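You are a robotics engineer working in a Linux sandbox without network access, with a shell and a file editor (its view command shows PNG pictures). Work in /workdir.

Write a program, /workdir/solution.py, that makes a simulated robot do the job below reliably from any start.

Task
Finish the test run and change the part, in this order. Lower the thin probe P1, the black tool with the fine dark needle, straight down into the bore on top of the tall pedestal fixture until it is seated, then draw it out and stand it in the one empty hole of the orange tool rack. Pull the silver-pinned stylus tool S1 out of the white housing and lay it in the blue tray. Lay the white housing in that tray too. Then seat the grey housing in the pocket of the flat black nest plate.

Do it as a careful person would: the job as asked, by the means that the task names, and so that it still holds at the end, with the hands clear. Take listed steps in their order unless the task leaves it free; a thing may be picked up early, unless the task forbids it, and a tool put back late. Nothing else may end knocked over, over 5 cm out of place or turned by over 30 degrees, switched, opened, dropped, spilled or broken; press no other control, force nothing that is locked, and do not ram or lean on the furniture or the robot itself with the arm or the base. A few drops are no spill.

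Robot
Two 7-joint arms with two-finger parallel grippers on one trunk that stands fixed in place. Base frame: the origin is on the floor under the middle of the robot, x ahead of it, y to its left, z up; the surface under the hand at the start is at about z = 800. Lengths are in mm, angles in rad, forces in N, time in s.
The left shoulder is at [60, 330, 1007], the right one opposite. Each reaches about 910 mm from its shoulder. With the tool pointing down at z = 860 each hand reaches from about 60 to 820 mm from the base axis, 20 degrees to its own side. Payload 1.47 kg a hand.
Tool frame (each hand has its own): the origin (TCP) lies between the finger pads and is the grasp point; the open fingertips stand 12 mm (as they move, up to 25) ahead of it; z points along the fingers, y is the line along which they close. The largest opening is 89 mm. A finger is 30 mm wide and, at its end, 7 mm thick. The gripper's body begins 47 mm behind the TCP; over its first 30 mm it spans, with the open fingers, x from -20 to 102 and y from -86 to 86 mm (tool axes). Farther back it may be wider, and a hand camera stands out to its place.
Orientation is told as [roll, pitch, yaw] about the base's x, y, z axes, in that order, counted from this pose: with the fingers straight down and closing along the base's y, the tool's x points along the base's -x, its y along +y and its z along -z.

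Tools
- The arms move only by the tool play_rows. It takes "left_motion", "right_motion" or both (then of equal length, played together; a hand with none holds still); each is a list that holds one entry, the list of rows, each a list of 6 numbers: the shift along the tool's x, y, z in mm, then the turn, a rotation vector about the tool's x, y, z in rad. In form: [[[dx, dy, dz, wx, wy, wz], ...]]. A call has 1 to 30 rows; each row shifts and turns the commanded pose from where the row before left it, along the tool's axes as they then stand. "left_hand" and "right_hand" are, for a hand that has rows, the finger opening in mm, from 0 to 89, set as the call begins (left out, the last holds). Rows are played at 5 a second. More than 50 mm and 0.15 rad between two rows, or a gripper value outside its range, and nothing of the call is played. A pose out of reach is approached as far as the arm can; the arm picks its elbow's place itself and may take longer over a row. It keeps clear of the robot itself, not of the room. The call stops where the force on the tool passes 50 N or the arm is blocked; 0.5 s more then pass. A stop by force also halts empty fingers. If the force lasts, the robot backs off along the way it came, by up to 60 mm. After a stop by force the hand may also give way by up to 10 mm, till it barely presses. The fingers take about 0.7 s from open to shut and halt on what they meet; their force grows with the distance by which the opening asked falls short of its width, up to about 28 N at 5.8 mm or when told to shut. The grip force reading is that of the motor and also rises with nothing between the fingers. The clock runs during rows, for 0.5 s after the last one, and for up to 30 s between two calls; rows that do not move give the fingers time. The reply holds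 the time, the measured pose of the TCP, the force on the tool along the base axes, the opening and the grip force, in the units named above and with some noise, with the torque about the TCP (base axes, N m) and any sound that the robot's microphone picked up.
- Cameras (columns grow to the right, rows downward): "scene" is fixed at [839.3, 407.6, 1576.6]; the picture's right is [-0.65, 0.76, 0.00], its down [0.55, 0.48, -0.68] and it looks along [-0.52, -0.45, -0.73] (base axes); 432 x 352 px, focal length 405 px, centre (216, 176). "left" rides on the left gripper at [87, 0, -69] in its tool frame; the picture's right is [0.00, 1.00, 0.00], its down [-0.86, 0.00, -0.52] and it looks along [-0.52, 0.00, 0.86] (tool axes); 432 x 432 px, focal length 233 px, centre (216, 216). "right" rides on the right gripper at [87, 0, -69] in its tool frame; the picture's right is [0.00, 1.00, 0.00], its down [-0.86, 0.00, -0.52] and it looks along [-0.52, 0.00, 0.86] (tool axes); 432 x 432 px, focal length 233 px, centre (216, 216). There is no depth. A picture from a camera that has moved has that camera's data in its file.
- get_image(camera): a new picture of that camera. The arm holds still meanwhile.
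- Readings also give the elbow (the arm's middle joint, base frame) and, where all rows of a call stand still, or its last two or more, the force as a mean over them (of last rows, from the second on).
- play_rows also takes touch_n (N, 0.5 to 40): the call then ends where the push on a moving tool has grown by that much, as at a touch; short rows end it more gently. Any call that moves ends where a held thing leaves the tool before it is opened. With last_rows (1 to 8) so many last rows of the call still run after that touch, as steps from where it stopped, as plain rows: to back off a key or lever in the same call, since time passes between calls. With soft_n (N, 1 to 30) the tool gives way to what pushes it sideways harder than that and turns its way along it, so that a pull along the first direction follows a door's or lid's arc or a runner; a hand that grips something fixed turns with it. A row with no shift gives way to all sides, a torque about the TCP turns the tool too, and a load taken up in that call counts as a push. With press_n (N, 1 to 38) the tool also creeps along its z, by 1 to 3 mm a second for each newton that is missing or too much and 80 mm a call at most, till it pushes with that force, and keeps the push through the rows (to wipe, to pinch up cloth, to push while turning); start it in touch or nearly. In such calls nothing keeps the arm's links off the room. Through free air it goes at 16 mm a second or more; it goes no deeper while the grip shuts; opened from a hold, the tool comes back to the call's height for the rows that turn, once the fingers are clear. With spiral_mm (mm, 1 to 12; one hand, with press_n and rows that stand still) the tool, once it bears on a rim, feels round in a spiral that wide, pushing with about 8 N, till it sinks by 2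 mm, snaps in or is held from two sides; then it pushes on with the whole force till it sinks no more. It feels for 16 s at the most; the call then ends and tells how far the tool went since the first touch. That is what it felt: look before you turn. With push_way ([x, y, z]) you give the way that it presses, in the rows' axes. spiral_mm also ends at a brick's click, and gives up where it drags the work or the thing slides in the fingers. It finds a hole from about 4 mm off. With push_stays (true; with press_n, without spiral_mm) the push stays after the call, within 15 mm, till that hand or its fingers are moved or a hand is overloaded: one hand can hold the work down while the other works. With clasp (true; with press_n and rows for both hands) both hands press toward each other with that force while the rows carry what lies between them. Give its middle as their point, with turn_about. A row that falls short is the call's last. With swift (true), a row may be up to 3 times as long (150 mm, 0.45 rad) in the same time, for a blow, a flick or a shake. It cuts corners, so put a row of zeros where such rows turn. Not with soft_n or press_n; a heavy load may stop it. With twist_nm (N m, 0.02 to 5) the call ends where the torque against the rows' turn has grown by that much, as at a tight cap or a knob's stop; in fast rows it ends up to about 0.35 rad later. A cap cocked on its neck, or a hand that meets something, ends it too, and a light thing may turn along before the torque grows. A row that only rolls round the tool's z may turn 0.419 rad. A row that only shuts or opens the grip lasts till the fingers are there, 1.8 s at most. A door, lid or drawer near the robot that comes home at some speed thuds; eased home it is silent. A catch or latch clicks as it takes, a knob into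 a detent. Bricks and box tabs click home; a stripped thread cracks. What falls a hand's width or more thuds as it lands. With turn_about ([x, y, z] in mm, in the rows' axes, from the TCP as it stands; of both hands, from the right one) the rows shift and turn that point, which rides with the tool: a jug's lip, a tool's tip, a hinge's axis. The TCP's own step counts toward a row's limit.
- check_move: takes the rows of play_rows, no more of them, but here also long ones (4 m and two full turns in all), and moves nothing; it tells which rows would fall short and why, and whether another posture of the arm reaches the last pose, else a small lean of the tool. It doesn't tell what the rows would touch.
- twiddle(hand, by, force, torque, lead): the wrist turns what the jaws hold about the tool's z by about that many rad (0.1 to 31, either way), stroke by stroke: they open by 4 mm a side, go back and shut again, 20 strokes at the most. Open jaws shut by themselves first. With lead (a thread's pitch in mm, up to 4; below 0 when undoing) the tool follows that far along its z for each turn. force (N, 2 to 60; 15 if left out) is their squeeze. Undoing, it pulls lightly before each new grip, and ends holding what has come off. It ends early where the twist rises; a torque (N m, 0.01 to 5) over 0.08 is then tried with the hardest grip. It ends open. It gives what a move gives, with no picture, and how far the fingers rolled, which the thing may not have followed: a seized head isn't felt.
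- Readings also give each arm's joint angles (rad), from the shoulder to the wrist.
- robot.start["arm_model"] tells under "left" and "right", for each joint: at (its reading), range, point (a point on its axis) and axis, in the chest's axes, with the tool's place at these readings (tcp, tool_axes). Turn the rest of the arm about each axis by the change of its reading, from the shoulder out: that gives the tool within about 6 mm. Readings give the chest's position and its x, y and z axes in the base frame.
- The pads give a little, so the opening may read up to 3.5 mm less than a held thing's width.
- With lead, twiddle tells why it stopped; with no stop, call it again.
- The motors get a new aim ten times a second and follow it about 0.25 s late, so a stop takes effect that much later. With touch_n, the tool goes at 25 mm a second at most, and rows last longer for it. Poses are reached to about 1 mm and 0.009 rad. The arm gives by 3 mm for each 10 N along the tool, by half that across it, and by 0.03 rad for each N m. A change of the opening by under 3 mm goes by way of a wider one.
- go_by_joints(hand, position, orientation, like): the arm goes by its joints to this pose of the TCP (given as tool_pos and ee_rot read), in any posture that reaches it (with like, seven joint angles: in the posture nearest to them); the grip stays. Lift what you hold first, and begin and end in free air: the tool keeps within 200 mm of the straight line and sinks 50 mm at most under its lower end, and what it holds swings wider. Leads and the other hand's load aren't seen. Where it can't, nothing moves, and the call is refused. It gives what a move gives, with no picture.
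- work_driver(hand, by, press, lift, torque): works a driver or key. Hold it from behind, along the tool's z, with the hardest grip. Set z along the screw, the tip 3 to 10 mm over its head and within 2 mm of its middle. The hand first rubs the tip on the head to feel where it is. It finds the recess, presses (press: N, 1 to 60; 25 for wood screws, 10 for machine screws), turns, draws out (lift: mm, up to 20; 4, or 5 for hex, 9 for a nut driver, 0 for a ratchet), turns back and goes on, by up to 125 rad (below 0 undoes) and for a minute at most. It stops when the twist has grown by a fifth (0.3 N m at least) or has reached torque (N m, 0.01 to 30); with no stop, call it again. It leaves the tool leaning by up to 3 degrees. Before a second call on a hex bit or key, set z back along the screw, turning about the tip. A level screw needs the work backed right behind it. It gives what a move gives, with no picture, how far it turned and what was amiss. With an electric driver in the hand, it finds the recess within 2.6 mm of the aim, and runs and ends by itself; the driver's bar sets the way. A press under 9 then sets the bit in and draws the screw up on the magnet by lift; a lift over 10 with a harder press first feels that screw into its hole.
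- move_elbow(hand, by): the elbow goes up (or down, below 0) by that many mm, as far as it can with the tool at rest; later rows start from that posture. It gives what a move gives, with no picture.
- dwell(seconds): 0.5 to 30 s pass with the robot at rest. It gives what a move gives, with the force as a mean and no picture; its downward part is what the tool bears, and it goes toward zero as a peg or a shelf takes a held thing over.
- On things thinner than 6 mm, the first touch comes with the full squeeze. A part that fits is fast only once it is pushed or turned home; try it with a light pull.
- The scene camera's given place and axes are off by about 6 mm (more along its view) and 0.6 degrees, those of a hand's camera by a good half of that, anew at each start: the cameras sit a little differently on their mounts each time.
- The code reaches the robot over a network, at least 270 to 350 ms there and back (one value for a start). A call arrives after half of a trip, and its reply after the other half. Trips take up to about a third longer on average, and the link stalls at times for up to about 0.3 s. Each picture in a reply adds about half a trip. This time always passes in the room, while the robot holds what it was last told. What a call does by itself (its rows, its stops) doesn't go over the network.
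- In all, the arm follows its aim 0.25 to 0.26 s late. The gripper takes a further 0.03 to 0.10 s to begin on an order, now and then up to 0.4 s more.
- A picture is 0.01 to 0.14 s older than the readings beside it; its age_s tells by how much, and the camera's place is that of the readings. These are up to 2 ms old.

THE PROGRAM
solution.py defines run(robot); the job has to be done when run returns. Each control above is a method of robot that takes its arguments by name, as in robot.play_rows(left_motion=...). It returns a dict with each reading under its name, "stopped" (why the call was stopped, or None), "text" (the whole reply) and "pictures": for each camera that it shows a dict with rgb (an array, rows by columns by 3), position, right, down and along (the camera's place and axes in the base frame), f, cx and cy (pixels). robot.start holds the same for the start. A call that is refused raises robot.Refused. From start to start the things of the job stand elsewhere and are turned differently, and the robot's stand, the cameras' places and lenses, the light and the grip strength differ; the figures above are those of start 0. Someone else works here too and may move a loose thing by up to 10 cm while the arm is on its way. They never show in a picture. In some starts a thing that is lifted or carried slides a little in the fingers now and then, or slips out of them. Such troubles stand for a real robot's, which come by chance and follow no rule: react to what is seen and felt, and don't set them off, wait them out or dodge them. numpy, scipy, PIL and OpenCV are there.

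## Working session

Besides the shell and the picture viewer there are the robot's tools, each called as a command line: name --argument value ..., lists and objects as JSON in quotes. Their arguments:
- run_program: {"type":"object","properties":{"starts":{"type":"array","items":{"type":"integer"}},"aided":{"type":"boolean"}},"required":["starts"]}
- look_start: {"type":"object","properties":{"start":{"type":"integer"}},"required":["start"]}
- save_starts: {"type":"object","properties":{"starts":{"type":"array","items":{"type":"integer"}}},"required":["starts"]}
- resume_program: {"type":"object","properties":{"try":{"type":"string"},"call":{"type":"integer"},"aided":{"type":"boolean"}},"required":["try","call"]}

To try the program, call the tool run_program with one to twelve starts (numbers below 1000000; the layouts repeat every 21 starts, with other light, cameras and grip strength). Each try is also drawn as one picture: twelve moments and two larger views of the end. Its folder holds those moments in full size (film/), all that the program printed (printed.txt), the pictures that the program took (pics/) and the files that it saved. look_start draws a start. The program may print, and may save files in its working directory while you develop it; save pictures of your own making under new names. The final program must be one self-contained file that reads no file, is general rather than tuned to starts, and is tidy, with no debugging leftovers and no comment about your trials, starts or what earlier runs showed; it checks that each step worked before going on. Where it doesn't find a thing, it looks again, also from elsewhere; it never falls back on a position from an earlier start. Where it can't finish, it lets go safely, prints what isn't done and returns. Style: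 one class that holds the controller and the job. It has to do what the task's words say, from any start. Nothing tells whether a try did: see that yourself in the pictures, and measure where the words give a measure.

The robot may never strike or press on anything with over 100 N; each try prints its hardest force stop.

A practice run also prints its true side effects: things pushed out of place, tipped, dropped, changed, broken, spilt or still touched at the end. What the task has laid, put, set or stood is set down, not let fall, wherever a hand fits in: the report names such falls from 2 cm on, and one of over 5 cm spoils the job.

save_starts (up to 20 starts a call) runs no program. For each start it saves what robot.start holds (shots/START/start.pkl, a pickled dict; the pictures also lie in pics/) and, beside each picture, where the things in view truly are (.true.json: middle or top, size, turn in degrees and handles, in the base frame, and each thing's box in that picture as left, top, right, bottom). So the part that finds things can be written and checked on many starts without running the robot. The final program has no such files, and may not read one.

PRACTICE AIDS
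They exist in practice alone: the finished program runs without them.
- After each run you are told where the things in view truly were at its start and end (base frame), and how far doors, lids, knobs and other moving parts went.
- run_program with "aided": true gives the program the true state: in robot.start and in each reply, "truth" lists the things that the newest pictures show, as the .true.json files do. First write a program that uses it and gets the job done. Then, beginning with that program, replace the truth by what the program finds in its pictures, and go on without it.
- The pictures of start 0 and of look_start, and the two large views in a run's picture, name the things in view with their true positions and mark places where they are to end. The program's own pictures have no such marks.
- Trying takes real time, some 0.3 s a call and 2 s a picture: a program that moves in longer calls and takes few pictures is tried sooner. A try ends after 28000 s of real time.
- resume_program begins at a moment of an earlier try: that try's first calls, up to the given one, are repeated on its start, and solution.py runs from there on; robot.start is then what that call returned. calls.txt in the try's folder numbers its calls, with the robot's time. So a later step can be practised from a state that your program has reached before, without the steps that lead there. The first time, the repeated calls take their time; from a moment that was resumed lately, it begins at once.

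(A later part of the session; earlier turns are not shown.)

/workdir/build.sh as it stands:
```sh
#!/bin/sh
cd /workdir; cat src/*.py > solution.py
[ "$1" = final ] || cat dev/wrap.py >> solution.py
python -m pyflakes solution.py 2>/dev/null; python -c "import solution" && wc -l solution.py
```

```bash
cd /workdir && grep -nE "FORCED|slipped|close_on|TRUE probe|TRUE thin|##|hand_over|insert|put_aside" runs/034_start8/out.txt | cut -c1-190 | head -120; cat runs/034_start8/printed.txt | tail -20
```

```text
15:  117 insert(pedestal 15 95)
20:    156 close_on(probe right <595.5 72.4 827.4|x106.2 z151 t0.2>) -> None w 12.8 f 26.9 G <-27.9 0.0 17.3|x180.0 z-0 t90.2>
22:   158 hand_over()
23:   ! hand_over the probe slipped out of the fingers w 0.0 88.9
24:## While seating probe P1 in the pedestal's bore: the probe slipped out of the fingers
26:  166 insert(pedestal 15 95)
28:       TRUE thin probe tool [523.  41. 810.] [-16.0, 90, [800.0, 820.0]]
35:    204 close_on(probe right <524.7 46.1 826.8|x74.3 z142 t0.3>) -> None w 13.1 f 26.8 G <-28.1 0.0 16.7|x180.0 z-0 t90.1>
37:   206 hand_over()
40:    228 close_on(probe left <538.5 -25.6 863.9|x9.8 z-85 t56.3>) -> None w 20.1 f 27.0 G <-0.1 0.0 17.3|x90.0 z-0 t167.7>
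48:  278 insert -> 32.59 click True
50:  284 insert(rack 135 45)
51:    FORCED DROP probe <576.7 186.6 937.4|x138.4 z-113 t4.1>
52:   ! glide the probe slipped out of the fingers w 0.0 0.2
53:## While standing P1 in the rack: the probe slipped out of the fingers
55:  294 insert(rack 135 45)
57:       TRUE thin probe tool [650. 398. 810.] [-3.0, 90, [800.0, 820.0]]
65:    334 close_on(probe left <651.6 403.1 826.8|x86.6 z146 t0.3>) -> None w 13.0 f 26.5 G <-27.9 0.0 16.7|x180.0 z-0 t90.2>
67:   335 put_aside(left)
69:     ! line the probe slipped out of the fingers w 0.0 0.0
70:## While standing P1 in the rack: the probe slipped out of the fingers
72:  347 insert(rack 135 45)
74:       TRUE thin probe tool [541. 280. 810.] [19.0, 90, [800.0, 820.0]]
82:    390 close_on(probe left <538.9 285.2 827.0|x109.1 z109 t0.3>) -> None w 13.0 f 26.9 G <-28.2 0.0 16.9|x-180.0 z-0 t90.3>
84:   392 put_aside(left)
86:     ! glide the probe slipped out of the fingers w 0.0 0.2
87:## While standing P1 in the rack: the probe slipped out of the fingers
89:  396 insert(rack 135 45)
91:       TRUE thin probe tool [529. 213. 810.] [4.0, 90, [800.0, 820.0]]
98:    441 close_on(probe right <522.7 218.6 833.0|x94.4 z5 t17.8>) -> None w 13.9 f 26.3 G <-28.5 0.0 23.4|x-132.8 z0 t90.3>
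100:   443 hand_over()
103:    467 close_on(probe left <539.2 -24.8 865.0|x10.1 z-85 t56.1>) -> None w 20.0 f 26.8 G <0.2 0.0 17.3|x90.0 z-0 t168.0>
104:    FORCED DROP probe <457.8 158.6 892.5|x-110.8 z-68 t24.3>
105:   ! glide the probe slipped out of the fingers w 55.9 0.0
106:## While standing P1 in the rack: the probe slipped out of the fingers
108:  484 insert(rack 135 45)
110:       TRUE thin probe tool [550. 215. 810.] [-25.0, 90, [800.0, 820.0]]
118:    525 close_on(probe left <552.9 220.6 826.6|x64.4 z8 t0.2>) -> None w 12.6 f 27.1 G <-28.6 0.0 16.5|x-180.0 z-0 t90.1>
120:   526 put_aside(left)
122:     ! line the probe slipped out of the fingers w 55.9 0.0
123:## While standing P1 in the rack: the probe slipped out of the fingers
125:  535 insert(rack 135 45)
128:       TRUE thin probe tool [535. 144. 810.] [6.0, 90, [800.0, 820.0]]
135:    ! close_on the probe is not in the right hand w 0.2 88.0
136:## While standing P1 in the rack: the probe is not in the right hand
138:  588 insert(rack 135 45)
140:       TRUE thin probe tool [533. 206. 810.] [4.0, 90, [800.0, 820.0]]
148:    627 close_on(probe right <527.6 210.8 833.6|x94.3 z4 t18.4>) -> None w 13.9 f 27.3 G <-28.2 0.0 24.0|x-72.4 z-0 t89.9>
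150:   629 hand_over()
151:    ! glide the probe slipped out of the fingers w 0.0 88.0
152:## While standing P1 in the rack: the probe slipped out of the fingers
154:  632 insert(rack 135 45)
156:       TRUE thin probe tool [579. 248. 810.] [-43.0, 90, [800.0, 820.0]]
164:    676 close_on(probe left <583.8 251.8 826.5|x45.0 z148 t0.5>) -> None w 13.3 f 27.0 G <-28.4 -0.0 16.6|x0.0 z-0 t89.9>
166:   678 put_aside(left)
171:       TRUE thin probe tool [540. -19. 810.] [1.0, 90, [800.0, 820.0]]
175:    729 close_on(probe right <538.9 -14.0 826.4|x91.7 z35 t0.2>) -> None w 12.6 f 26.9 G <-27.4 0.0 16.3|x-180.0 z0 t90.1>
177:   730 hand_over()
178:     FORCED DROP probe <524.6 -46.5 832.6|x111.6 z52 t94.4>
179:    ! glide the probe slipped out of the fingers w 0.1 25.6
180:## While standing P1 in the rack: the probe slipped out of the fingers
182:  736 insert(rack 135 45)
184:       TRUE thin probe tool [531.  -6. 810.] [-36.0, 90, [800.0, 820.0]]
191:    772 close_on(probe right <535.0 -1.8 826.8|x52.9 z-59 t0.3>) -> None w 13.5 f 27.1 G <-28.3 0.0 16.9|x-0.0 z-0 t89.9>
193:   774 hand_over()
196:    794 close_on(probe left <538.6 -25.3 864.3|x10.1 z-85 t55.8>) -> None w 19.8 f 27.2 G <0.3 0.0 17.2|x90.0 z0 t167.9>
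204:  842 insert -> 33.98 click True
205:     TRUE thin probe tool [401. 303. 837.] [135.0, 0, [805.0, 869.0]]
212:   874 close_on(stylus right <674.9 -45.2 869.9|x-174.3 z5 t50.0>) -> None w 39.3 f 4.6 G <-6.2 0.0 12.7|x-0.0 z0 t130.0>
226:   931 close_on(white housing right <681.1 -27.8 833.9|x-0.2 z1 t8.2>) -> None w 62.0 f 26.4 G <-0.6 0.0 27.1|x-90.0 z-0 t8.2>
242:   991 close_on(grey housing right <419.5 63.4 826.2|x-63.9 z-64 t8.0>) -> None w 61.9 f 26.9 G <-0.6 0.0 26.4|x-90.0 z-0 t8.0>
245:    FORCED DROP grey housing <622.4 -13.4 857.9|x82.3 z-34 t179.1>
246:   ! glide the grey housing slipped out of the fingers w 0.2 42.5
247:## While seating the grey housing in the nest plate: the grey housing slipped out of the fingers
258:   1035 close_on(grey housing right <625.3 -20.8 828.5|x-15.7 z-15 t16.1>) -> None w 62.8 f 26.5 G <-1.9 0.0 29.1|x-90.0 z-0 t16.1>
272:## The job is done.
While seating probe P1 in the pedestal's bore: the probe slipped out of the fingers
While standing P1 in the rack: the probe slipped out of the fingers
While standing P1 in the rack: the probe slipped out of the fingers
While standing P1 in the rack: the probe slipped out of the fingers
While standing P1 in the rack: the probe slipped out of the fingers
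While standing P1 in the rack: the probe slipped out of the fingers
While standing P1 in the rack: the probe is not in the right hand
While standing P1 in the rack: the probe slipped out of the fingers
While standing P1 in the rack: the probe slipped out of the fingers
While seating the grey housing in the nest plate: the grey housing slipped out of the fingers
The job is done.
```

```bash
cd /workdir && ./build.sh
```

```text
1301 solution.py
```

run_program --starts '[100,101,102,103,104,105,106,107,108,109,110,111]'

```text
start 100: the program ran to its end; ended at 592 s after 322 calls; force stops 0; side effects: none; picture: runs/035_start100/film.png
truly, at the start (base frame, mm): thin probe tool middle [597.0, -33.0, 810.0], turned -164.0 degrees; pedestal fixture bore top [647.0, 41.0, 850.0], turned -90.0 degrees; left tool rack hole top [400.0, 204.0, 804.0], turned -90.0 degrees; stylus tool middle [689.0, -144.0, 843.0], turned -84.0 degrees; blue parts tray top [400.0, -230.0, 803.0], turned -90.0 degrees; reader housing middle [684.0, -127.0, 814.0], turned -90.0 degrees; reader housing middle [296.0, 140.0, 807.0], turned 23.0 degrees; nest plate pocket top [684.0, -127.0, 807.0], turned -90.0 degrees; stylus tool middle [400.0, 96.0, 838.0], turned -90.0 degrees; thick probe tool middle [400.0, 149.0, 837.0], turned -90.0 degrees; tool rack middle [400.0, 150.0, 820.0], turned -90.0 degrees; parts tray middle [400.0, -230.0, 807.0], turned -90.0 degrees; pedestal fixture middle [647.0, 41.0, 841.0], turned -90.0 degrees; key tool middle [700.0, 244.0, 850.0], turned -90.0 degrees
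truly, at the end (base frame, mm): thin probe tool middle [400.0, 204.0, 837.0], turned -45.0 degrees; pedestal fixture bore top [646.0, 41.0, 850.0], turned -90.0 degrees; left tool rack hole top [400.0, 204.0, 804.0], turned -90.0 degrees; stylus tool middle [400.0, -186.0, 814.0], turned 0.0 degrees; blue parts tray top [400.0, -230.0, 803.0], turned -90.0 degrees; reader housing middle [400.0, -267.0, 811.0], turned -90.0 degrees; reader housing middle [681.0, -128.0, 814.0], turned 90.0 degrees; nest plate pocket top [682.0, -127.0, 807.0], turned -90.0 degrees; memory card middle [268.0, -640.0, 820.0], turned -90.0 degrees; parts tray middle [400.0, -230.0, 807.0], turned -90.0 degrees; memory card middle [240.0, -640.0, 820.0], turned -90.0 degrees; memory card middle [212.0, -640.0, 820.0], turned -90.0 degrees; card stand middle [240.0, -640.0, 807.0], turned -90.0 degrees; thick probe tool middle [400.0, 149.0, 837.0], turned -90.0 degrees; tool rack middle [400.0, 150.0, 820.0], turned -90.0 degrees; stylus tool middle [400.0, 96.0, 838.0], turned -90.0 degrees
truly, parts that move: slotted core turns from 0 (shut) to 90 (open) degrees: 0 at the start, 0 to 0 on the way, 0 at the end
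While seating the grey housing in the nest plate: the grey housing is not in the right hand
The job is done.

start 101: the program ran to its end; ended at 513 s after 273 calls; force stops 0; side effects: none; picture: runs/035_start101/film.png
truly, at the start (base frame, mm): thin probe tool middle [597.0, 17.0, 810.0], turned -164.0 degrees; pedestal fixture bore top [647.0, 91.0, 850.0], turned -90.0 degrees; left tool rack hole top [400.0, 254.0, 804.0], turned -90.0 degrees; stylus tool middle [689.0, -94.0, 843.0], turned -84.0 degrees; blue parts tray top [400.0, -180.0, 803.0], turned -90.0 degrees; reader housing middle [684.0, -77.0, 814.0], turned -90.0 degrees; reader housing middle [207.0, 109.0, 807.0], turned -129.0 degrees; nest plate pocket top [684.0, -77.0, 807.0], turned -90.0 degrees; thick probe tool middle [400.0, 199.0, 837.0], turned -90.0 degrees; stylus tool middle [400.0, 146.0, 838.0], turned -90.0 degrees; parts tray middle [400.0, -180.0, 807.0], turned -90.0 degrees; tool rack middle [400.0, 200.0, 820.0], turned -90.0 degrees; nest plate middle [684.0, -77.0, 805.0], turned -90.0 degrees; pedestal fixture middle [647.0, 91.0, 841.0], turned -90.0 degrees; key tool middle [700.0, 294.0, 850.0], turned -90.0 degrees
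truly, at the end (base frame, mm): thin probe tool middle [399.0, 255.0, 837.0], turned -45.0 degrees; pedestal fixture bore top [645.0, 92.0, 850.0], turned -90.0 degrees; left tool rack hole top [399.0, 254.0, 804.0], turned -90.0 degrees; stylus tool middle [399.0, -222.0, 814.0], turned 179.0 degrees; blue parts tray top [400.0, -180.0, 803.0], turned -90.0 degrees; reader housing middle [401.0, -143.0, 811.0], turned -90.0 degrees; reader housing middle [684.0, -77.0, 814.0], turned -90.0 degrees; nest plate pocket top [685.0, -77.0, 807.0], turned -90.0 degrees; memory card middle [268.0, -590.0, 820.0], turned -90.0 degrees; memory card middle [240.0, -590.0, 820.0], turned -90.0 degrees; thick probe tool middle [400.0, 199.0, 837.0], turned -90.0 degrees; memory card middle [212.0, -590.0, 820.0], turned -90.0 degrees; card stand middle [240.0, -590.0, 807.0], turned -90.0 degrees; tool rack middle [400.0, 200.0, 820.0], turned -90.0 degrees; stylus tool middle [400.0, 146.0, 838.0], turned -90.0 degrees; first block dowel pin middle [290.0, -700.0, 825.0], slid to 0.0 (shut 0.0, open 12.0)
truly, parts that move: slotted core turns from 0 (shut) to 90 (open) degrees: 0 at the start, 0 to 0 on the way, 0 at the end; first block dowel pin slides from 0 (shut) to 12 (open) mm: 0 at the start, 0 to 0 on the way, 0 at the end
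The job is done.

start 102: the program ran to its end; ended at 488 s after 271 calls; force stops 0; side effects: none; picture: runs/035_start102/film.png
truly, at the start (base frame, mm): thin probe tool middle [597.0, 67.0, 810.0], turned -164.0 degrees; pedestal fixture bore top [647.0, 141.0, 850.0], turned -90.0 degrees; left tool rack hole top [400.0, 304.0, 804.0], turned -90.0 degrees; stylus tool middle [689.0, -44.0, 843.0], turned -84.0 degrees; blue parts tray top [400.0, -130.0, 803.0], turned -90.0 degrees; reader housing middle [684.0, -28.0, 814.0], turned -90.0 degrees; reader housing middle [198.0, 93.0, 807.0], turned 32.0 degrees; nest plate pocket top [684.0, -28.0, 807.0], turned -90.0 degrees; thick probe tool middle [400.0, 249.0, 837.0], turned -90.0 degrees; stylus tool middle [400.0, 196.0, 838.0], turned -90.0 degrees; tool rack middle [400.0, 250.0, 820.0], turned -90.0 degrees; parts tray middle [400.0, -130.0, 807.0], turned -90.0 degrees; pedestal fixture middle [647.0, 141.0, 841.0], turned -90.0 degrees; key tool middle [700.0, 344.0, 850.0], turned -90.0 degrees; rotary fixture middle [700.0, 334.0, 820.0], turned -90.0 degrees
truly, at the end (base frame, mm): thin probe tool middle [401.0, 303.0, 837.0], turned -45.0 degrees; pedestal fixture bore top [646.0, 141.0, 850.0], turned -90.0 degrees; left tool rack hole top [400.0, 304.0, 804.0], turned -90.0 degrees; stylus tool middle [400.0, -175.0, 814.0], turned -180.0 degrees; blue parts tray top [401.0, -130.0, 803.0], turned -90.0 degrees; reader housing middle [401.0, -93.0, 811.0], turned -90.0 degrees; reader housing middle [684.0, -28.0, 814.0], turned 89.0 degrees; nest plate pocket top [684.0, -28.0, 807.0], turned -90.0 degrees; memory card middle [268.0, -540.0,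 820.0], turned -90.0 degrees; thick probe tool middle [400.0, 249.0, 837.0], turned -90.0 degrees; memory card middle [240.0, -540.0, 820.0], turned -90.0 degrees; memory card middle [212.0, -540.0, 820.0], turned -90.0 degrees; card stand middle [240.0, -540.0, 807.0], turned -90.0 degrees; tool rack middle [400.0, 250.0, 820.0], turned -90.0 degrees; stylus tool middle [400.0, 196.0, 838.0], turned -90.0 degrees; first block dowel pin middle [290.0, -650.0, 825.0], slid to 0.0 (shut 0.0, open 12.0)
truly, parts that move: slotted core turns from 0 (shut) to 90 (open) degrees: 0 at the start, 0 to 0 on the way, 0 at the end; first block dowel pin slides from 0 (shut) to 12 (open) mm: 0 at the start, 0 to 0 on the way, 0 at the end
The job is done.

start 103: the program ran to its end; ended at 495 s after 272 calls; force stops 0; side effects: none; picture: runs/035_start103/film.png
truly, at the start (base frame, mm): thin probe tool middle [647.0, -33.0, 810.0], turned -164.0 degrees; pedestal fixture bore top [697.0, 41.0, 850.0], turned -90.0 degrees; left tool rack hole top [450.0, 204.0, 804.0], turned -90.0 degrees; stylus tool middle [739.0, -144.0, 843.0], turned -84.0 degrees; blue parts tray top [450.0, -230.0, 803.0], turned -90.0 degrees; reader housing middle [734.0, -128.0, 814.0], turned -90.0 degrees; reader housing middle [255.0, -213.0, 807.0], turned -158.0 degrees; nest plate pocket top [734.0, -128.0, 807.0], turned -90.0 degrees; thick probe tool middle [450.0, 149.0, 837.0], turned -90.0 degrees; stylus tool middle [450.0, 96.0, 838.0], turned -90.0 degrees; tool rack middle [450.0, 150.0, 820.0], turned -90.0 degrees; parts tray middle [450.0, -230.0, 807.0], turned -90.0 degrees
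truly, at the end (base frame, mm): thin probe tool middle [450.0, 204.0, 837.0], turned -45.0 degrees; pedestal fixture bore top [696.0, 41.0, 850.0], turned -90.0 degrees; left tool rack hole top [450.0, 204.0, 804.0], turned -90.0 degrees; stylus tool middle [450.0, -274.0, 814.0], turned 180.0 degrees; blue parts tray top [450.0, -230.0, 803.0], turned -90.0 degrees; reader housing middle [449.0, -192.0, 811.0], turned -90.0 degrees; reader housing middle [733.0, -128.0, 814.0], turned -91.0 degrees; nest plate pocket top [734.0, -128.0, 807.0], turned -90.0 degrees; memory card middle [318.0, -640.0, 820.0], turned -90.0 degrees; memory card middle [290.0, -640.0, 820.0], turned -90.0 degrees; memory card middle [262.0, -640.0, 820.0], turned -90.0 degrees; card stand middle [290.0, -640.0, 807.0], turned -90.0 degrees; parts tray middle [450.0, -230.0, 807.0], turned -90.0 degrees; thick probe tool middle [450.0, 149.0, 837.0], turned -90.0 degrees; check weight middle [310.0, 710.0, 835.0], turned -90.0 degrees; hex peg middle [460.0, 715.0, 834.0], turned -90.0 degrees
truly, parts that move: slotted core turns from 0 (shut) to 90 (open) degrees: 0 at the start, 0 to 0 on the way, 0 at the end
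The job is done.

start 104: the program ran to its end; ended at 549 s after 290 calls; force stops 0; side effects: none; picture: runs/035_start104/film.png
truly, at the start (base frame, mm): thin probe tool middle [597.0, -33.0, 810.0], turned -164.0 degrees; pedestal fixture bore top [647.0, 41.0, 850.0], turned -90.0 degrees; left tool rack hole top [400.0, 204.0, 804.0], turned -90.0 degrees; stylus tool middle [689.0, -144.0, 843.0], turned -84.0 degrees; blue parts tray top [400.0, -230.0, 803.0], turned -90.0 degrees; reader housing middle [684.0, -128.0, 814.0], turned -90.0 degrees; reader housing middle [428.0, -90.0, 807.0], turned -161.0 degrees; nest plate pocket top [684.0, -128.0, 807.0], turned -90.0 degrees; stylus tool middle [400.0, 96.0, 838.0], turned -90.0 degrees; thick probe tool middle [400.0, 149.0, 837.0], turned -90.0 degrees; tool rack middle [400.0, 150.0, 820.0], turned -90.0 degrees; parts tray middle [400.0, -230.0, 807.0], turned -90.0 degrees; pedestal fixture middle [647.0, 41.0, 841.0], turned -90.0 degrees; key tool middle [700.0, 244.0, 850.0], turned -90.0 degrees
truly, at the end (base frame, mm): thin probe tool middle [401.0, 203.0, 837.0], turned -45.0 degrees; pedestal fixture bore top [646.0, 41.0, 850.0], turned -90.0 degrees; left tool rack hole top [400.0, 204.0, 804.0], turned -90.0 degrees; stylus tool middle [400.0, -272.0, 814.0], turned 179.0 degrees; blue parts tray top [400.0, -228.0, 803.0], turned -90.0 degrees; reader housing middle [399.0, -191.0, 811.0], turned -90.0 degrees; reader housing middle [684.0, -127.0, 814.0], turned -90.0 degrees; nest plate pocket top [684.0, -128.0, 807.0], turned -90.0 degrees; memory card middle [268.0, -640.0, 820.0], turned -90.0 degrees; parts tray middle [400.0, -228.0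, 807.0], turned -90.0 degrees; memory card middle [240.0, -640.0, 820.0], turned -90.0 degrees; memory card middle [212.0, -640.0, 820.0], turned -90.0 degrees; card stand middle [240.0, -640.0, 807.0], turned -90.0 degrees; thick probe tool middle [400.0, 149.0, 837.0], turned -90.0 degrees; hex peg middle [410.0, 715.0, 834.0], turned -90.0 degrees; check weight middle [260.0, 710.0, 835.0], turned -90.0 degrees
truly, parts that move: slotted core turns from 0 (shut) to 90 (open) degrees: 0 at the start, 0 to 0 on the way, 0 at the end
The job is done.

start 105: the program ran to its end; ended at 671 s after 394 calls; force stops 0; side effects: none; picture: runs/035_start105/film.png
truly, at the start (base frame, mm): thin probe tool middle [597.0, 17.0, 810.0], turned -164.0 degrees; pedestal fixture bore top [647.0, 91.0, 850.0], turned -90.0 degrees; left tool rack hole top [400.0, 254.0, 804.0], turned -90.0 degrees; stylus tool middle [689.0, -94.0, 843.0], turned -84.0 degrees; blue parts tray top [400.0, -180.0, 803.0], turned -90.0 degrees; reader housing middle [684.0, -78.0, 814.0], turned -90.0 degrees; reader housing middle [299.0, 135.0, 807.0], turned 172.0 degrees; nest plate pocket top [684.0, -78.0, 807.0], turned -90.0 degrees; thick probe tool middle [400.0, 199.0, 837.0], turned -90.0 degrees; stylus tool middle [400.0, 146.0, 838.0], turned -90.0 degrees; tool rack middle [400.0, 200.0, 820.0], turned -90.0 degrees; parts tray middle [400.0, -180.0, 807.0], turned -90.0 degrees; pedestal fixture middle [647.0, 91.0, 841.0], turned -90.0 degrees; key tool middle [700.0, 294.0, 850.0], turned -90.0 degrees; rotary fixture middle [700.0, 284.0, 820.0], turned -90.0 degrees
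truly, at the end (base frame, mm): thin probe tool middle [399.0, 255.0, 837.0], turned -45.0 degrees; pedestal fixture bore top [646.0, 92.0, 850.0], turned -90.0 degrees; left tool rack hole top [399.0, 254.0, 804.0], turned -90.0 degrees; stylus tool middle [400.0, -208.0, 814.0], turned 180.0 degrees; blue parts tray top [400.0, -179.0, 803.0], turned -90.0 degrees; reader housing middle [400.0, -141.0, 811.0], turned -90.0 degrees; reader housing middle [684.0, -78.0, 814.0], turned 89.0 degrees; nest plate pocket top [684.0, -78.0, 807.0], turned -90.0 degrees; memory card middle [268.0, -590.0, 820.0], turned -90.0 degrees; memory card middle [240.0, -590.0, 820.0], turned -90.0 degrees; thick probe tool middle [399.0, 199.0, 837.0], turned -90.0 degrees; memory card middle [212.0, -590.0, 820.0], turned -90.0 degrees; card stand middle [240.0, -590.0, 807.0], turned -90.0 degrees; tool rack middle [399.0, 200.0, 820.0], turned -90.0 degrees; stylus tool middle [400.0, 146.0, 838.0], turned -90.0 degrees; first block dowel pin middle [290.0, -700.0, 825.0], slid to 0.0 (shut 0.0, open 12.0)
truly, parts that move: slotted core turns from 0 (shut) to 90 (open) degrees: 0 at the start, 0 to 0 on the way, 0 at the end; first block dowel pin slides from 0 (shut) to 12 (open) mm: 0 at the start, 0 to 0 on the way, 0 at the end
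While seating probe P1 in the pedestal's bore: the probe is not in the left hand
While seating probe P1 in the pedestal's bore: the probe slipped out of the fingers
While laying the white housing in the tray: the white housing slipped out of the fingers
While seating the grey housing in the nest plate: the grey housing slipped out of the fingers
While seating the grey housing in the nest plate: the grey housing slipped out of the fingers
The job is done.

start 106: the program ran to its end; ended at 527 s after 280 calls; force stops 0; side effects: none; picture: runs/035_start106/film.png
truly, at the start (base frame, mm): thin probe tool middle [647.0, 17.0, 810.0], turned -164.0 degrees; pedestal fixture bore top [697.0, 91.0, 850.0], turned -90.0 degrees; left tool rack hole top [450.0, 254.0, 804.0], turned -90.0 degrees; stylus tool middle [739.0, -94.0, 843.0], turned -84.0 degrees; blue parts tray top [450.0, -180.0, 803.0], turned -90.0 degrees; reader housing middle [734.0, -78.0, 814.0], turned -90.0 degrees; reader housing middle [350.0, 183.0, 807.0], turned -148.0 degrees; nest plate pocket top [734.0, -78.0, 807.0], turned -90.0 degrees; parts tray middle [450.0, -180.0, 807.0], turned -90.0 degrees; stylus tool middle [450.0, 146.0, 838.0], turned -90.0 degrees; thick probe tool middle [450.0, 199.0, 837.0], turned -90.0 degrees; tool rack middle [450.0, 200.0, 820.0], turned -90.0 degrees
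truly, at the end (base frame, mm): thin probe tool middle [450.0, 255.0, 837.0], turned -45.0 degrees; pedestal fixture bore top [697.0, 91.0, 850.0], turned -90.0 degrees; left tool rack hole top [450.0, 254.0, 804.0], turned -90.0 degrees; stylus tool middle [451.0, -223.0, 814.0], turned -179.0 degrees; blue parts tray top [450.0, -180.0, 803.0], turned -90.0 degrees; reader housing middle [450.0, -144.0, 811.0], turned -89.0 degrees; reader housing middle [734.0, -77.0, 814.0], turned -90.0 degrees; nest plate pocket top [734.0, -78.0, 807.0], turned -90.0 degrees; memory card middle [318.0, -590.0, 820.0], turned -90.0 degrees; memory card middle [290.0, -590.0, 820.0], turned -90.0 degrees; memory card middle [262.0, -590.0, 820.0], turned -90.0 degrees; card stand middle [290.0, -590.0, 807.0], turned -90.0 degrees; thick probe tool middle [450.0, 199.0, 837.0], turned -90.0 degrees; tool rack middle [450.0, 200.0, 820.0], turned -90.0 degrees; first block dowel pin middle [340.0, -700.0, 825.0], slid to 0.0 (shut 0.0, open 12.0); stylus tool middle [450.0, 146.0, 838.0], turned -90.0 degrees
truly, parts that move: slotted core turns from 0 (shut) to 90 (open) degrees: 0 at the start, 0 to 0 on the way, 0 at the end; first block dowel pin slides from 0 (shut) to 12 (open) mm: 0 at the start, 0 to 0 on the way, 0 at the end
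The job is done.

start 107: the program ran to its end; ended at 632 s after 353 calls; force stops 0; side effects: none; picture: runs/035_start107/film.png
truly, at the start (base frame, mm): thin probe tool middle [647.0, 67.0, 810.0], turned -164.0 degrees; pedestal fixture bore top [697.0, 141.0, 850.0], turned -90.0 degrees; left tool rack hole top [450.0, 304.0, 804.0], turned -90.0 degrees; stylus tool middle [739.0, -44.0, 843.0], turned -84.0 degrees; blue parts tray top [450.0, -130.0, 803.0], turned -90.0 degrees; reader housing middle [734.0, -28.0, 814.0], turned -90.0 degrees; reader housing middle [254.0, 164.0, 807.0], turned 134.0 degrees; nest plate pocket top [734.0, -28.0, 807.0], turned -90.0 degrees; thick probe tool middle [450.0, 249.0, 837.0], turned -90.0 degrees; stylus tool middle [450.0, 196.0, 838.0], turned -90.0 degrees; tool rack middle [450.0, 250.0, 820.0], turned -90.0 degrees; parts tray middle [450.0, -130.0, 807.0], turned -90.0 degrees; pedestal fixture middle [697.0, 141.0, 841.0], turned -90.0 degrees; key tool middle [750.0, 344.0, 850.0], turned -90.0 degrees
truly, at the end (base frame, mm): thin probe tool middle [450.0, 305.0, 837.0], turned -45.0 degrees; pedestal fixture bore top [696.0, 142.0, 850.0], turned -90.0 degrees; left tool rack hole top [450.0, 304.0, 804.0], turned -90.0 degrees; stylus tool middle [450.0, -174.0, 814.0], turned -176.0 degrees; blue parts tray top [450.0, -129.0, 803.0], turned -90.0 degrees; reader housing middle [450.0, -91.0, 811.0], turned -90.0 degrees; reader housing middle [735.0, -27.0, 814.0], turned 90.0 degrees; nest plate pocket top [735.0, -27.0, 807.0], turned -90.0 degrees; memory card middle [318.0, -540.0, 820.0], turned -90.0 degrees; memory card middle [290.0, -540.0,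 820.0], turned -90.0 degrees; memory card middle [262.0, -540.0, 820.0], turned -90.0 degrees; card stand middle [290.0, -540.0, 807.0], turned -90.0 degrees; thick probe tool middle [450.0, 249.0, 837.0], turned -90.0 degrees; first block dowel pin middle [340.0, -650.0, 825.0], slid to 0.0 (shut 0.0, open 12.0); tool rack middle [450.0, 250.0, 820.0], turned -90.0 degrees; stylus tool middle [450.0, 196.0, 838.0], turned -90.0 degrees
truly, parts that move: slotted core turns from 0 (shut) to 90 (open) degrees: 0 at the start, 0 to 0 on the way, 0 at the end; first block dowel pin slides from 0 (shut) to 12 (open) mm: 0 at the start, 0 to 0 on the way, 0 at the end
While seating probe P1 in the pedestal's bore: the probe slipped out of the fingers
While seating probe P1 in the pedestal's bore: the probe is not in the right hand
While seating the grey housing in the nest plate: the grey housing slipped out of the fingers
The job is done.

start 108: the program ran to its end; ended at 496 s after 276 calls; force stops 0; side effects: none; picture: runs/035_start108/film.png
truly, at the start (base frame, mm): thin probe tool middle [647.0, 17.0, 810.0], turned -164.0 degrees; pedestal fixture bore top [697.0, 91.0, 850.0], turned -90.0 degrees; left tool rack hole top [450.0, 254.0, 804.0], turned -90.0 degrees; stylus tool middle [739.0, -94.0, 843.0], turned -84.0 degrees; blue parts tray top [450.0, -180.0, 803.0], turned -90.0 degrees; reader housing middle [734.0, -77.0, 814.0], turned -90.0 degrees; reader housing middle [352.0, -53.0, 807.0], turned -114.0 degrees; nest plate pocket top [734.0, -77.0, 807.0], turned -90.0 degrees; stylus tool middle [450.0, 146.0, 838.0], turned -90.0 degrees; thick probe tool middle [450.0, 199.0, 837.0], turned -90.0 degrees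; parts tray middle [450.0, -180.0, 807.0], turned -90.0 degrees; tool rack middle [450.0, 200.0, 820.0], turned -90.0 degrees
truly, at the end (base frame, mm): thin probe tool middle [449.0, 255.0, 837.0], turned -44.0 degrees; pedestal fixture bore top [696.0, 91.0, 850.0], turned -90.0 degrees; left tool rack hole top [450.0, 254.0, 804.0], turned -90.0 degrees; stylus tool middle [450.0, -223.0, 814.0], turned 180.0 degrees; blue parts tray top [450.0, -180.0, 803.0], turned -90.0 degrees; reader housing middle [450.0, -142.0, 811.0], turned -89.0 degrees; reader housing middle [733.0, -77.0, 814.0], turned -90.0 degrees; nest plate pocket top [733.0, -77.0, 807.0], turned -90.0 degrees; memory card middle [318.0, -590.0, 820.0], turned -90.0 degrees; memory card middle [290.0, -590.0, 820.0], turned -90.0 degrees; memory card middle [262.0, -590.0, 820.0], turned -90.0 degrees; card stand middle [290.0, -590.0, 807.0], turned -90.0 degrees; thick probe tool middle [450.0, 199.0, 837.0], turned -90.0 degrees; tool rack middle [450.0, 200.0, 820.0], turned -90.0 degrees; first block dowel pin middle [340.0, -700.0, 825.0], slid to 0.0 (shut 0.0, open 12.0); stylus tool middle [450.0, 146.0, 838.0], turned -90.0 degrees
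truly, parts that move: slotted core turns from 0 (shut) to 90 (open) degrees: 0 at the start, 0 to 0 on the way, 0 at the end; first block dowel pin slides from 0 (shut) to 12 (open) mm: 0 at the start, 0 to 0 on the way, 0 at the end
The job is done.

start 109: the program ran to its end; ended at 550 s after 298 calls; force stops 0; side effects: none; picture: runs/035_start109/film.png
truly, at the start (base frame, mm): thin probe tool middle [597.0, -33.0, 810.0], turned -164.0 degrees; pedestal fixture bore top [647.0, 41.0, 850.0], turned -90.0 degrees; left tool rack hole top [400.0, 204.0, 804.0], turned -90.0 degrees; stylus tool middle [689.0, -144.0, 843.0], turned -84.0 degrees; blue parts tray top [400.0, -230.0, 803.0], turned -90.0 degrees; reader housing middle [684.0, -128.0, 814.0], turned -90.0 degrees; reader housing middle [261.0, 45.0, 807.0], turned -135.0 degrees; nest plate pocket top [684.0, -128.0, 807.0], turned -90.0 degrees; parts tray middle [400.0, -230.0, 807.0], turned -90.0 degrees; stylus tool middle [400.0, 96.0, 838.0], turned -90.0 degrees; thick probe tool middle [400.0, 149.0, 837.0], turned -90.0 degrees; tool rack middle [400.0, 150.0, 820.0], turned -90.0 degrees; nest plate middle [684.0, -128.0, 805.0], turned -90.0 degrees; pedestal fixture middle [647.0, 41.0, 841.0], turned -90.0 degrees
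truly, at the end (base frame, mm): thin probe tool middle [400.0, 204.0, 837.0], turned -46.0 degrees; pedestal fixture bore top [647.0, 42.0, 850.0], turned -90.0 degrees; left tool rack hole top [399.0, 204.0, 804.0], turned -90.0 degrees; stylus tool middle [399.0, -270.0, 814.0], turned -180.0 degrees; blue parts tray top [400.0, -229.0, 803.0], turned -90.0 degrees; reader housing middle [401.0, -191.0, 811.0], turned -90.0 degrees; reader housing middle [685.0, -127.0, 814.0], turned -90.0 degrees; nest plate pocket top [684.0, -127.0, 807.0], turned -90.0 degrees; memory card middle [268.0, -640.0, 820.0], turned -90.0 degrees; parts tray middle [400.0, -229.0, 807.0], turned -90.0 degrees; memory card middle [240.0, -640.0, 820.0], turned -90.0 degrees; memory card middle [212.0, -640.0, 820.0], turned -90.0 degrees; card stand middle [240.0, -640.0, 807.0], turned -90.0 degrees; thick probe tool middle [400.0, 149.0, 837.0], turned -90.0 degrees; hex peg middle [410.0, 715.0, 834.0], turned -90.0 degrees; check weight middle [260.0, 710.0, 835.0], turned -90.0 degrees
truly, parts that move: slotted core turns from 0 (shut) to 90 (open) degrees: 0 at the start, 0 to 0 on the way, 0 at the end
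While seating probe P1 in the pedestal's bore: the probe is not in the right hand
The job is done.

start 110: the program ran to its end; ended at 515 s after 270 calls; force stops 0; side effects: none; picture: runs/035_start110/film.png
truly, at the start (base frame, mm): thin probe tool middle [647.0, -33.0, 810.0], turned -164.0 degrees; pedestal fixture bore top [697.0, 41.0, 850.0], turned -90.0 degrees; left tool rack hole top [450.0, 204.0, 804.0], turned -90.0 degrees; stylus tool middle [739.0, -144.0, 843.0], turned -84.0 degrees; blue parts tray top [450.0, -230.0, 803.0], turned -90.0 degrees; reader housing middle [734.0, -128.0, 814.0], turned -90.0 degrees; reader housing middle [259.0, -182.0, 807.0], turned 9.0 degrees; nest plate pocket top [734.0, -128.0, 807.0], turned -90.0 degrees; stylus tool middle [450.0, 96.0, 838.0], turned -90.0 degrees; thick probe tool middle [450.0, 149.0, 837.0], turned -90.0 degrees; parts tray middle [450.0, -230.0, 807.0], turned -90.0 degrees; tool rack middle [450.0, 150.0, 820.0], turned -90.0 degrees; pedestal fixture middle [697.0, 41.0, 841.0], turned -90.0 degrees
truly, at the end (base frame, mm): thin probe tool middle [450.0, 204.0, 837.0], turned -45.0 degrees; pedestal fixture bore top [696.0, 41.0, 850.0], turned -90.0 degrees; left tool rack hole top [450.0, 204.0, 804.0], turned -90.0 degrees; stylus tool middle [450.0, -276.0, 814.0], turned 180.0 degrees; blue parts tray top [450.0, -230.0, 803.0], turned -90.0 degrees; reader housing middle [450.0, -193.0, 811.0], turned -90.0 degrees; reader housing middle [735.0, -128.0, 814.0], turned 89.0 degrees; nest plate pocket top [734.0, -128.0, 807.0], turned -90.0 degrees; memory card middle [318.0, -640.0, 820.0], turned -90.0 degrees; memory card middle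 [290.0, -640.0, 820.0], turned -90.0 degrees; memory card middle [262.0, -640.0, 820.0], turned -90.0 degrees; card stand middle [290.0, -640.0, 807.0], turned -90.0 degrees; parts tray middle [450.0, -230.0, 807.0], turned -90.0 degrees; thick probe tool middle [450.0, 149.0, 837.0], turned -90.0 degrees; check weight middle [310.0, 710.0, 835.0], turned -90.0 degrees; hex peg middle [460.0, 715.0, 834.0], turned -90.0 degrees
truly, parts that move: slotted core turns from 0 (shut) to 90 (open) degrees: 0 at the start, 0 to 0 on the way, 0 at the end
The job is done.

start 111: the program ran to its end; ended at 488 s after 274 calls; force stops 0; side effects: none; picture: runs/035_start111/film.png
truly, at the start (base frame, mm): thin probe tool middle [597.0, 17.0, 810.0], turned -164.0 degrees; pedestal fixture bore top [647.0, 91.0, 850.0], turned -90.0 degrees; left tool rack hole top [400.0, 254.0, 804.0], turned -90.0 degrees; stylus tool middle [689.0, -94.0, 843.0], turned -84.0 degrees; blue parts tray top [400.0, -180.0, 803.0], turned -90.0 degrees; reader housing middle [684.0, -78.0, 814.0], turned -90.0 degrees; reader housing middle [265.0, 218.0, 807.0], turned 46.0 degrees; nest plate pocket top [684.0, -78.0, 807.0], turned -90.0 degrees; thick probe tool middle [400.0, 199.0, 837.0], turned -90.0 degrees; stylus tool middle [400.0, 146.0, 838.0], turned -90.0 degrees; parts tray middle [400.0, -180.0, 807.0], turned -90.0 degrees; tool rack middle [400.0, 200.0, 820.0], turned -90.0 degrees; key tool middle [700.0, 294.0, 850.0], turned -90.0 degrees; pedestal fixture middle [647.0, 91.0, 841.0], turned -90.0 degrees; nest plate middle [684.0, -78.0, 805.0], turned -90.0 degrees; rotary fixture middle [700.0, 284.0, 820.0], turned -90.0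 degrees
truly, at the end (base frame, mm): thin probe tool middle [399.0, 253.0, 837.0], turned -45.0 degrees; pedestal fixture bore top [646.0, 92.0, 850.0], turned -90.0 degrees; left tool rack hole top [400.0, 254.0, 804.0], turned -90.0 degrees; stylus tool middle [400.0, -223.0, 814.0], turned -180.0 degrees; blue parts tray top [400.0, -179.0, 803.0], turned -90.0 degrees; reader housing middle [399.0, -142.0, 811.0], turned -90.0 degrees; reader housing middle [684.0, -77.0, 814.0], turned 89.0 degrees; nest plate pocket top [684.0, -77.0, 807.0], turned -90.0 degrees; memory card middle [268.0, -590.0, 820.0], turned -90.0 degrees; memory card middle [240.0, -590.0, 820.0], turned -90.0 degrees; thick probe tool middle [400.0, 199.0, 837.0], turned -90.0 degrees; memory card middle [212.0, -590.0, 820.0], turned -90.0 degrees; card stand middle [240.0, -590.0, 807.0], turned -90.0 degrees; tool rack middle [400.0, 200.0, 820.0], turned -90.0 degrees; stylus tool middle [400.0, 146.0, 838.0], turned -90.0 degrees; first block dowel pin middle [290.0, -700.0, 825.0], slid to 0.0 (shut 0.0, open 12.0)
truly, parts that move: slotted core turns from 0 (shut) to 90 (open) degrees: 0 at the start, 0 to 0 on the way, 0 at the end; first block dowel pin slides from 0 (shut) to 12 (open) mm: 0 at the start, 0 to 0 on the way, 0 at the end
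The job is done.
```

```bash
cd /workdir && cat dev/ctx.sh; for s in 100 105 107 109; do echo == $s; sh dev/ctx.sh 035_start$s 6 7 | cut -c1-170; done; grep -h "insert ->" runs/035_*/out.txt | awk '{printf "%s/%s ", $4, $6}'
```

```text
#!/bin/sh
# context before each trouble other than a slip
grep -v "settle -> True\|test_run()\|insert(ped\|rack_probe()\|insert(rack\|^##" /workdir/runs/$1/out.txt | grep -B${2:-6} -A${3:-2} -P "^ *! (?!.*slipped)" | sed 's/^ *//' | cut -c1-175
== 100
462 confirm(stylus view40) -> True 0.81 <400.2 -161.3 813.5|x-92.8 z-93 t90.0>
462 confirm(tray view40) -> True 0.84 <399.5 -229.4 800.0|x89.8 z0 t180.0>
462 seat_grey_housing()
462 pick(grey housing)
469 confirm(grey housing view41) -> True 0.98 <295.8 139.5 800.0|x23.0 z0 t180.0>
479 sink -> True err [-0.2  0.2  1.5] F [0.2, -0.4, 0.0] low 808.98
! close_on the grey housing is not in the right hand w 0.0 87.5
484 seat_grey_housing()
484 pick(grey housing)
488 confirm(grey housing view42) -> False 0.11 <295.8 139.5 800.0|x23.0 z0 t180.0>
488 find(grey housing)
497 candidates(grey housing [view43]) -> [[1.00 <232.8 209.7 800.0|x24.1 z0 t180.0> view43] [0.48 <209.4 199.5 800.0|x23.1 z0 t180.0> view43]] 
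502 candidates(grey housing [view44]) -> [[1.00 <233.1 209.6 800.0|x24.4 z0 t180.0> view44] [0.48 <193.4 189.5 800.0|x90.4 z0 t180.0> view44]] 
511 confirm(grey housing view45) -> True 1.00 <233.1 209.4 800.0|x24.3 z0 t180.0>
== 105
144 confirm(probe view17) -> True 0.84 <602.9 -4.2 810.0|x105.7 z106 t90.0>
153 sink -> True err [-0.5 -0.1  2.7] F [0.1, 0.2, 0.5] low 804.59
155 close_on(probe right <595.1 22.9 827.4|x105.8 z16 t0.4>) -> None w 12.8 f 28.3 G <-28.2 0.0 17.4|x-179.6 z0 t90.0>
157 pick -> right 
157 hand_over()
177 line -> False err [-0.1  7.8  4. ] 0.3 F [-0.2, 0.7, -0.5]
! close_on the probe is not in the left hand w 13.0 0.1
182 put_aside(right)
182 put(right)
! glide the probe slipped out of the fingers w 0.1 55.5
193 find(probe)
201 candidates(probe [view18]) -> [[0.84 <513.5 -44.7 810.0|x0.2 z0 t90.0> view18]] 
207 candidates(probe [view19]) -> [[0.75 <513.9 -44.3 810.0|x0.4 z0 t90.0> view19]] 
207 pick(probe)
== 107
175 candidates(probe [view18]) -> [[0.85 <662.2 69.9 810.0|x119.8 z120 t90.0> view18]] 
180 candidates(probe [view19]) -> [[0.83 <661.5 69.2 810.0|x120.5 z120 t90.0> view19]] 
180 confirm(nest view19) -> False 0.83 <728.1 -29.1 800.0|x90.5 z0 t180.0>
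180 pick(probe)
191 confirm(probe view20) -> True 0.87 <661.4 70.0 810.0|x120.3 z120 t90.0>
200 sink -> True err [0.3 0.3 2.8] F [-0.2, -0.4, 0.7] low 804.60
! close_on the probe is not in the right hand w 0.0 89.0
206 pick(probe)
211 confirm(probe view21) -> False 0.00 <661.4 70.0 810.0|x120.3 z120 t90.0>
211 find(probe)
220 candidates(probe [view22]) -> [[0.85 <630.5 -21.8 810.0|x120.0 z120 t90.0> view22]] 
227 candidates(probe [view23]) -> [[0.83 <629.2 -23.4 810.0|x120.3 z120 t90.0> view23]] 
227 confirm(nest view23) -> True 0.83 <733.4 -27.4 800.0|x90.3 z0 t180.0>
227 confirm(stylus view23) -> True 0.88 <738.4 -44.2 866.5|x-174.1 z6 t0.0>
== 109
120 candidates(key fixture [view0 view1]) -> [[0.90 <702.3 234.3 800.0|x87.4 z0 t180.0> view0] [0.69 <879.0 399.0 800.0|x-1.3 z0 t180.0> view2]] 
120 candidates(grey housing [view0 view1]) -> [[1.00 <261.8 44.2 800.0|x45.2 z0 t180.0> view0] [0.72 <806.6 366.7 800.0|x1.3 z0 t180.0> view2]] 
120 candidates(probe [view0 view1]) -> [[0.79 <602.8 -55.8 810.0|x110.2 z104 t90.0> view1] [0.49 <892.5 384.0 810.0|x-26.8 z-27 t90.0> view2]] 
120 pick(probe)
154 confirm(probe view17) -> True 0.93 <602.9 -54.6 810.0|x112.1 z106 t90.0>
163 sink -> True err [0.2 0.3 2.1] F [-0.1, 0.2, 0.1] low 804.06
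! close_on the probe is not in the right hand w 0.0 88.9
168 pick(probe)
174 confirm(probe view18) -> False 0.00 <602.9 -54.6 810.0|x112.1 z106 t90.0>
174 find(probe)
182 candidates(probe [view19]) -> [[0.79 <572.7 -142.8 810.0|x98.0 z98 t90.0> view19]] 
188 candidates(probe [view20]) -> [[0.78 <572.4 -143.8 810.0|x98.4 z96 t90.0> view20]] 
188 confirm(nest view20) -> True 0.78 <683.9 -127.4 800.0|x90.1 z0 t180.0>
188 confirm(stylus view20) -> False 0.78 <688.8 -144.1 866.5|x-175.3 z5 t0.0>
33.59/True 34.18/True 31.86/True 33.78/True 32.36/True 34.71/True 32.85/True 34.49/True 31.27/True 34.16/True 33.32/True 34.23/True 32.09/True 34.71/True 29.84/True 34.06/True 33.23/True 34.27/True 31.81/True 33.89/True 32.26/True 34.23/True 31.71/True 33.98/True 
```

View /workdir/runs/035_start105/film.png

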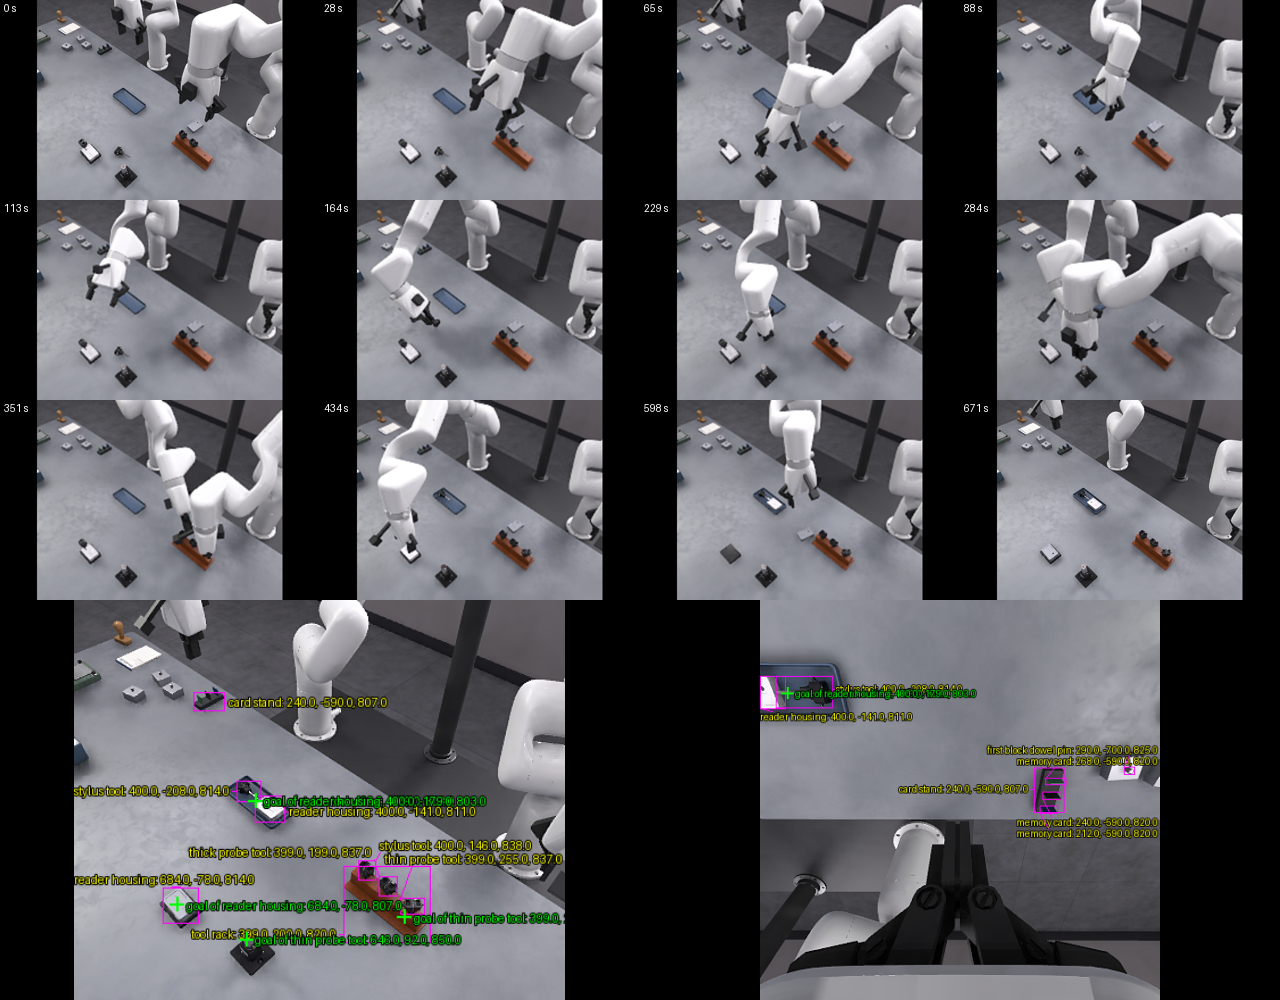

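```bash
cd /workdir && grep -B9 "insert -> 29.84" runs/035_start107/out.txt | cut -c1-200; grep -A12 "insert -> 29.84" runs/035_start107/out.txt | cut -c1-200; echo; for s in 100 101 102 103 104 105 106 107 108 109 110 111; do grep -m1 -B5 "insert ->" runs/035_start$s/out.txt | grep -E "sight_needle|insert ->" | sed -E 's/.*G (<[^>]*>).*/\1/' | tr '\n' ' '; echo; done; head -c 600 runs/035_start107/calls.txt; grep -n -i click runs/035_start107/calls.txt | head -5 | cut -c1-300
```

```text
    279 settle -> True err [-0.3 -0.1 -0. ] 0.2 F [0.3, 0.1, -0.2]
    281 close_on(probe left <538.3 54.0 866.1|x10.0 z-85 t55.9>) -> None w 20.0 f 22.7 G <0.2 0.0 17.1|x90.0 z0 t167.9>
   302 confirm(pedestal view25) -> True 0.72 <696.5 141.5 800.0|x89.9 z0 t180.0>
   308 sight_needle(pedestal [696.5 141.5 882. ]) -> [696.3 141.3 882. ] G <0.9 0.3 15.9|x89.9 z-1 t168.0> tip [-0.9 -0.1 33.1]
   312 sight_needle(pedestal [696.3 141.3 882. ]) -> [696.3 141.1 882. ] G <0.5 0.0 16.0|x90.0 z-1 t167.8> tip [-0.5  1.4 11.4]
   317 sink -> True err [-0.1  1.   2.3] F [0.7, -0.2, -0.5] low 884.26
   319 settle -> True err [ 0.4  0.  -0.3] 0.1 F [-0.3, 0.5, -0.4]
     333 line -> False err [ 0.2 -0.1  4.3] 0.0 F [0.2, 0.1, 2.6]
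   333 sink -> False err [  0.2  -0.1 -29.8] F [0.2, 0.1, 2.6] low 852.16
  333 insert -> 29.84 click True
  333 insert -> 29.84 click True
 339 rack_probe()
  339 insert(rack 135 45)
   350 confirm(rack view30) -> True 0.81 <450.0 250.2 800.0|x90.1 z0 t180.0>
   356 sight_needle(rack [449.9 304.2 840. ]) -> [450.3 303.8 840. ] G <2.1 -0.3 21.0|x89.9 z-1 t166.9> tip [ 0.6 -1.3 27.2]
   359 sight_needle(rack [450.3 303.8 840. ]) -> [450.5 303.8 840. ] G <2.0 0.0 20.5|x89.9 z-2 t166.7> tip [ 0.4 -0.7 10.8]
   364 sink -> True err [-0.2  0.2  2.6] F [0.2, 0.0, 0.2] low 842.61
   364 settle -> True err [-0.9  0.5  0.2] 0.6 F [0.2, 0.0, 0.2]
     378 line -> False err [ 0.1  0.6 -0.1] 0.1 F [-0.4, 0.0, -1.0]
   378 sink -> False err [ -0.1   0.  -34.1] F [-0.4, 0.0, -1.0] low 805.93
  378 insert -> 34.06 click True
  383 stands_in(probe rack view35) -> True 0.97 <450.1 304.9 860.0|x45.2 z-135 t0.0>
 383 lay_stylus()

<1.1 -1.0 16.2|x90.1 z3 t168.7>   282 insert -> 33.59 click True 
<0.8 -0.1 20.4|x90.0 z-0 t169.0>   242 insert -> 31.86 click True 
<-1.3 0.0 17.0|x90.0 z0 t167.5>   232 insert -> 32.36 click True 
<0.4 -0.2 16.3|x90.0 z-1 t167.1>   233 insert -> 32.85 click True 
<-1.0 0.3 15.9|x89.9 z-1 t167.2>   286 insert -> 31.27 click True 
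<0.1 -0.6 15.5|x90.0 z1 t169.7>   309 insert -> 33.32 click True 
<1.4 0.5 15.9|x90.1 z3 t169.6>   244 insert -> 32.09 click True 
<0.5 0.0 16.0|x90.0 z-1 t167.8>   333 insert -> 29.84 click True 
<0.1 0.3 16.0|x90.5 z11 t168.1>   238 insert -> 33.23 click True 
<-0.1 0.8 15.9|x89.8 z-5 t166.8>   291 insert -> 31.81 click True 
<1.7 -0.3 16.6|x90.0 z1 t169.4>   241 insert -> 32.26 click True 
<-0.0 -0.2 14.8|x90.0 z1 t168.6>   234 insert -> 31.71 click True 
1 3.2 s go_by_joints
2 4.5 s play_rows
3 6.8 s go_by_joints
4 8.0 s play_rows
5 8.4 s get_image
6 13.3 s go_by_joints
7 14.8 s play_rows
8 15.1 s get_image
9 17.4 s go_by_joints
10 18.7 s play_rows
11 22.6 s go_by_joints
12 23.8 s play_rows
13 24.2 s get_image
14 29.1 s go_by_joints
15 30.4 s play_rows
16 30.8 s get_image
17 35.8 s go_by_joints
18 37.3 s play_rows
19 37.6 s get_image
20 39.2 s play_rows
21 42.7 s go_by_joints
22 44.4 s play_rows
23 44.7 s get_image
24 46.5 s play_rows
25 48.5 s go_by_joints
26 49.8 s play_rows
27 50.2 s get_image
28 51.6 s play_rows
29 54.2 s go_by_joints
30 5
```

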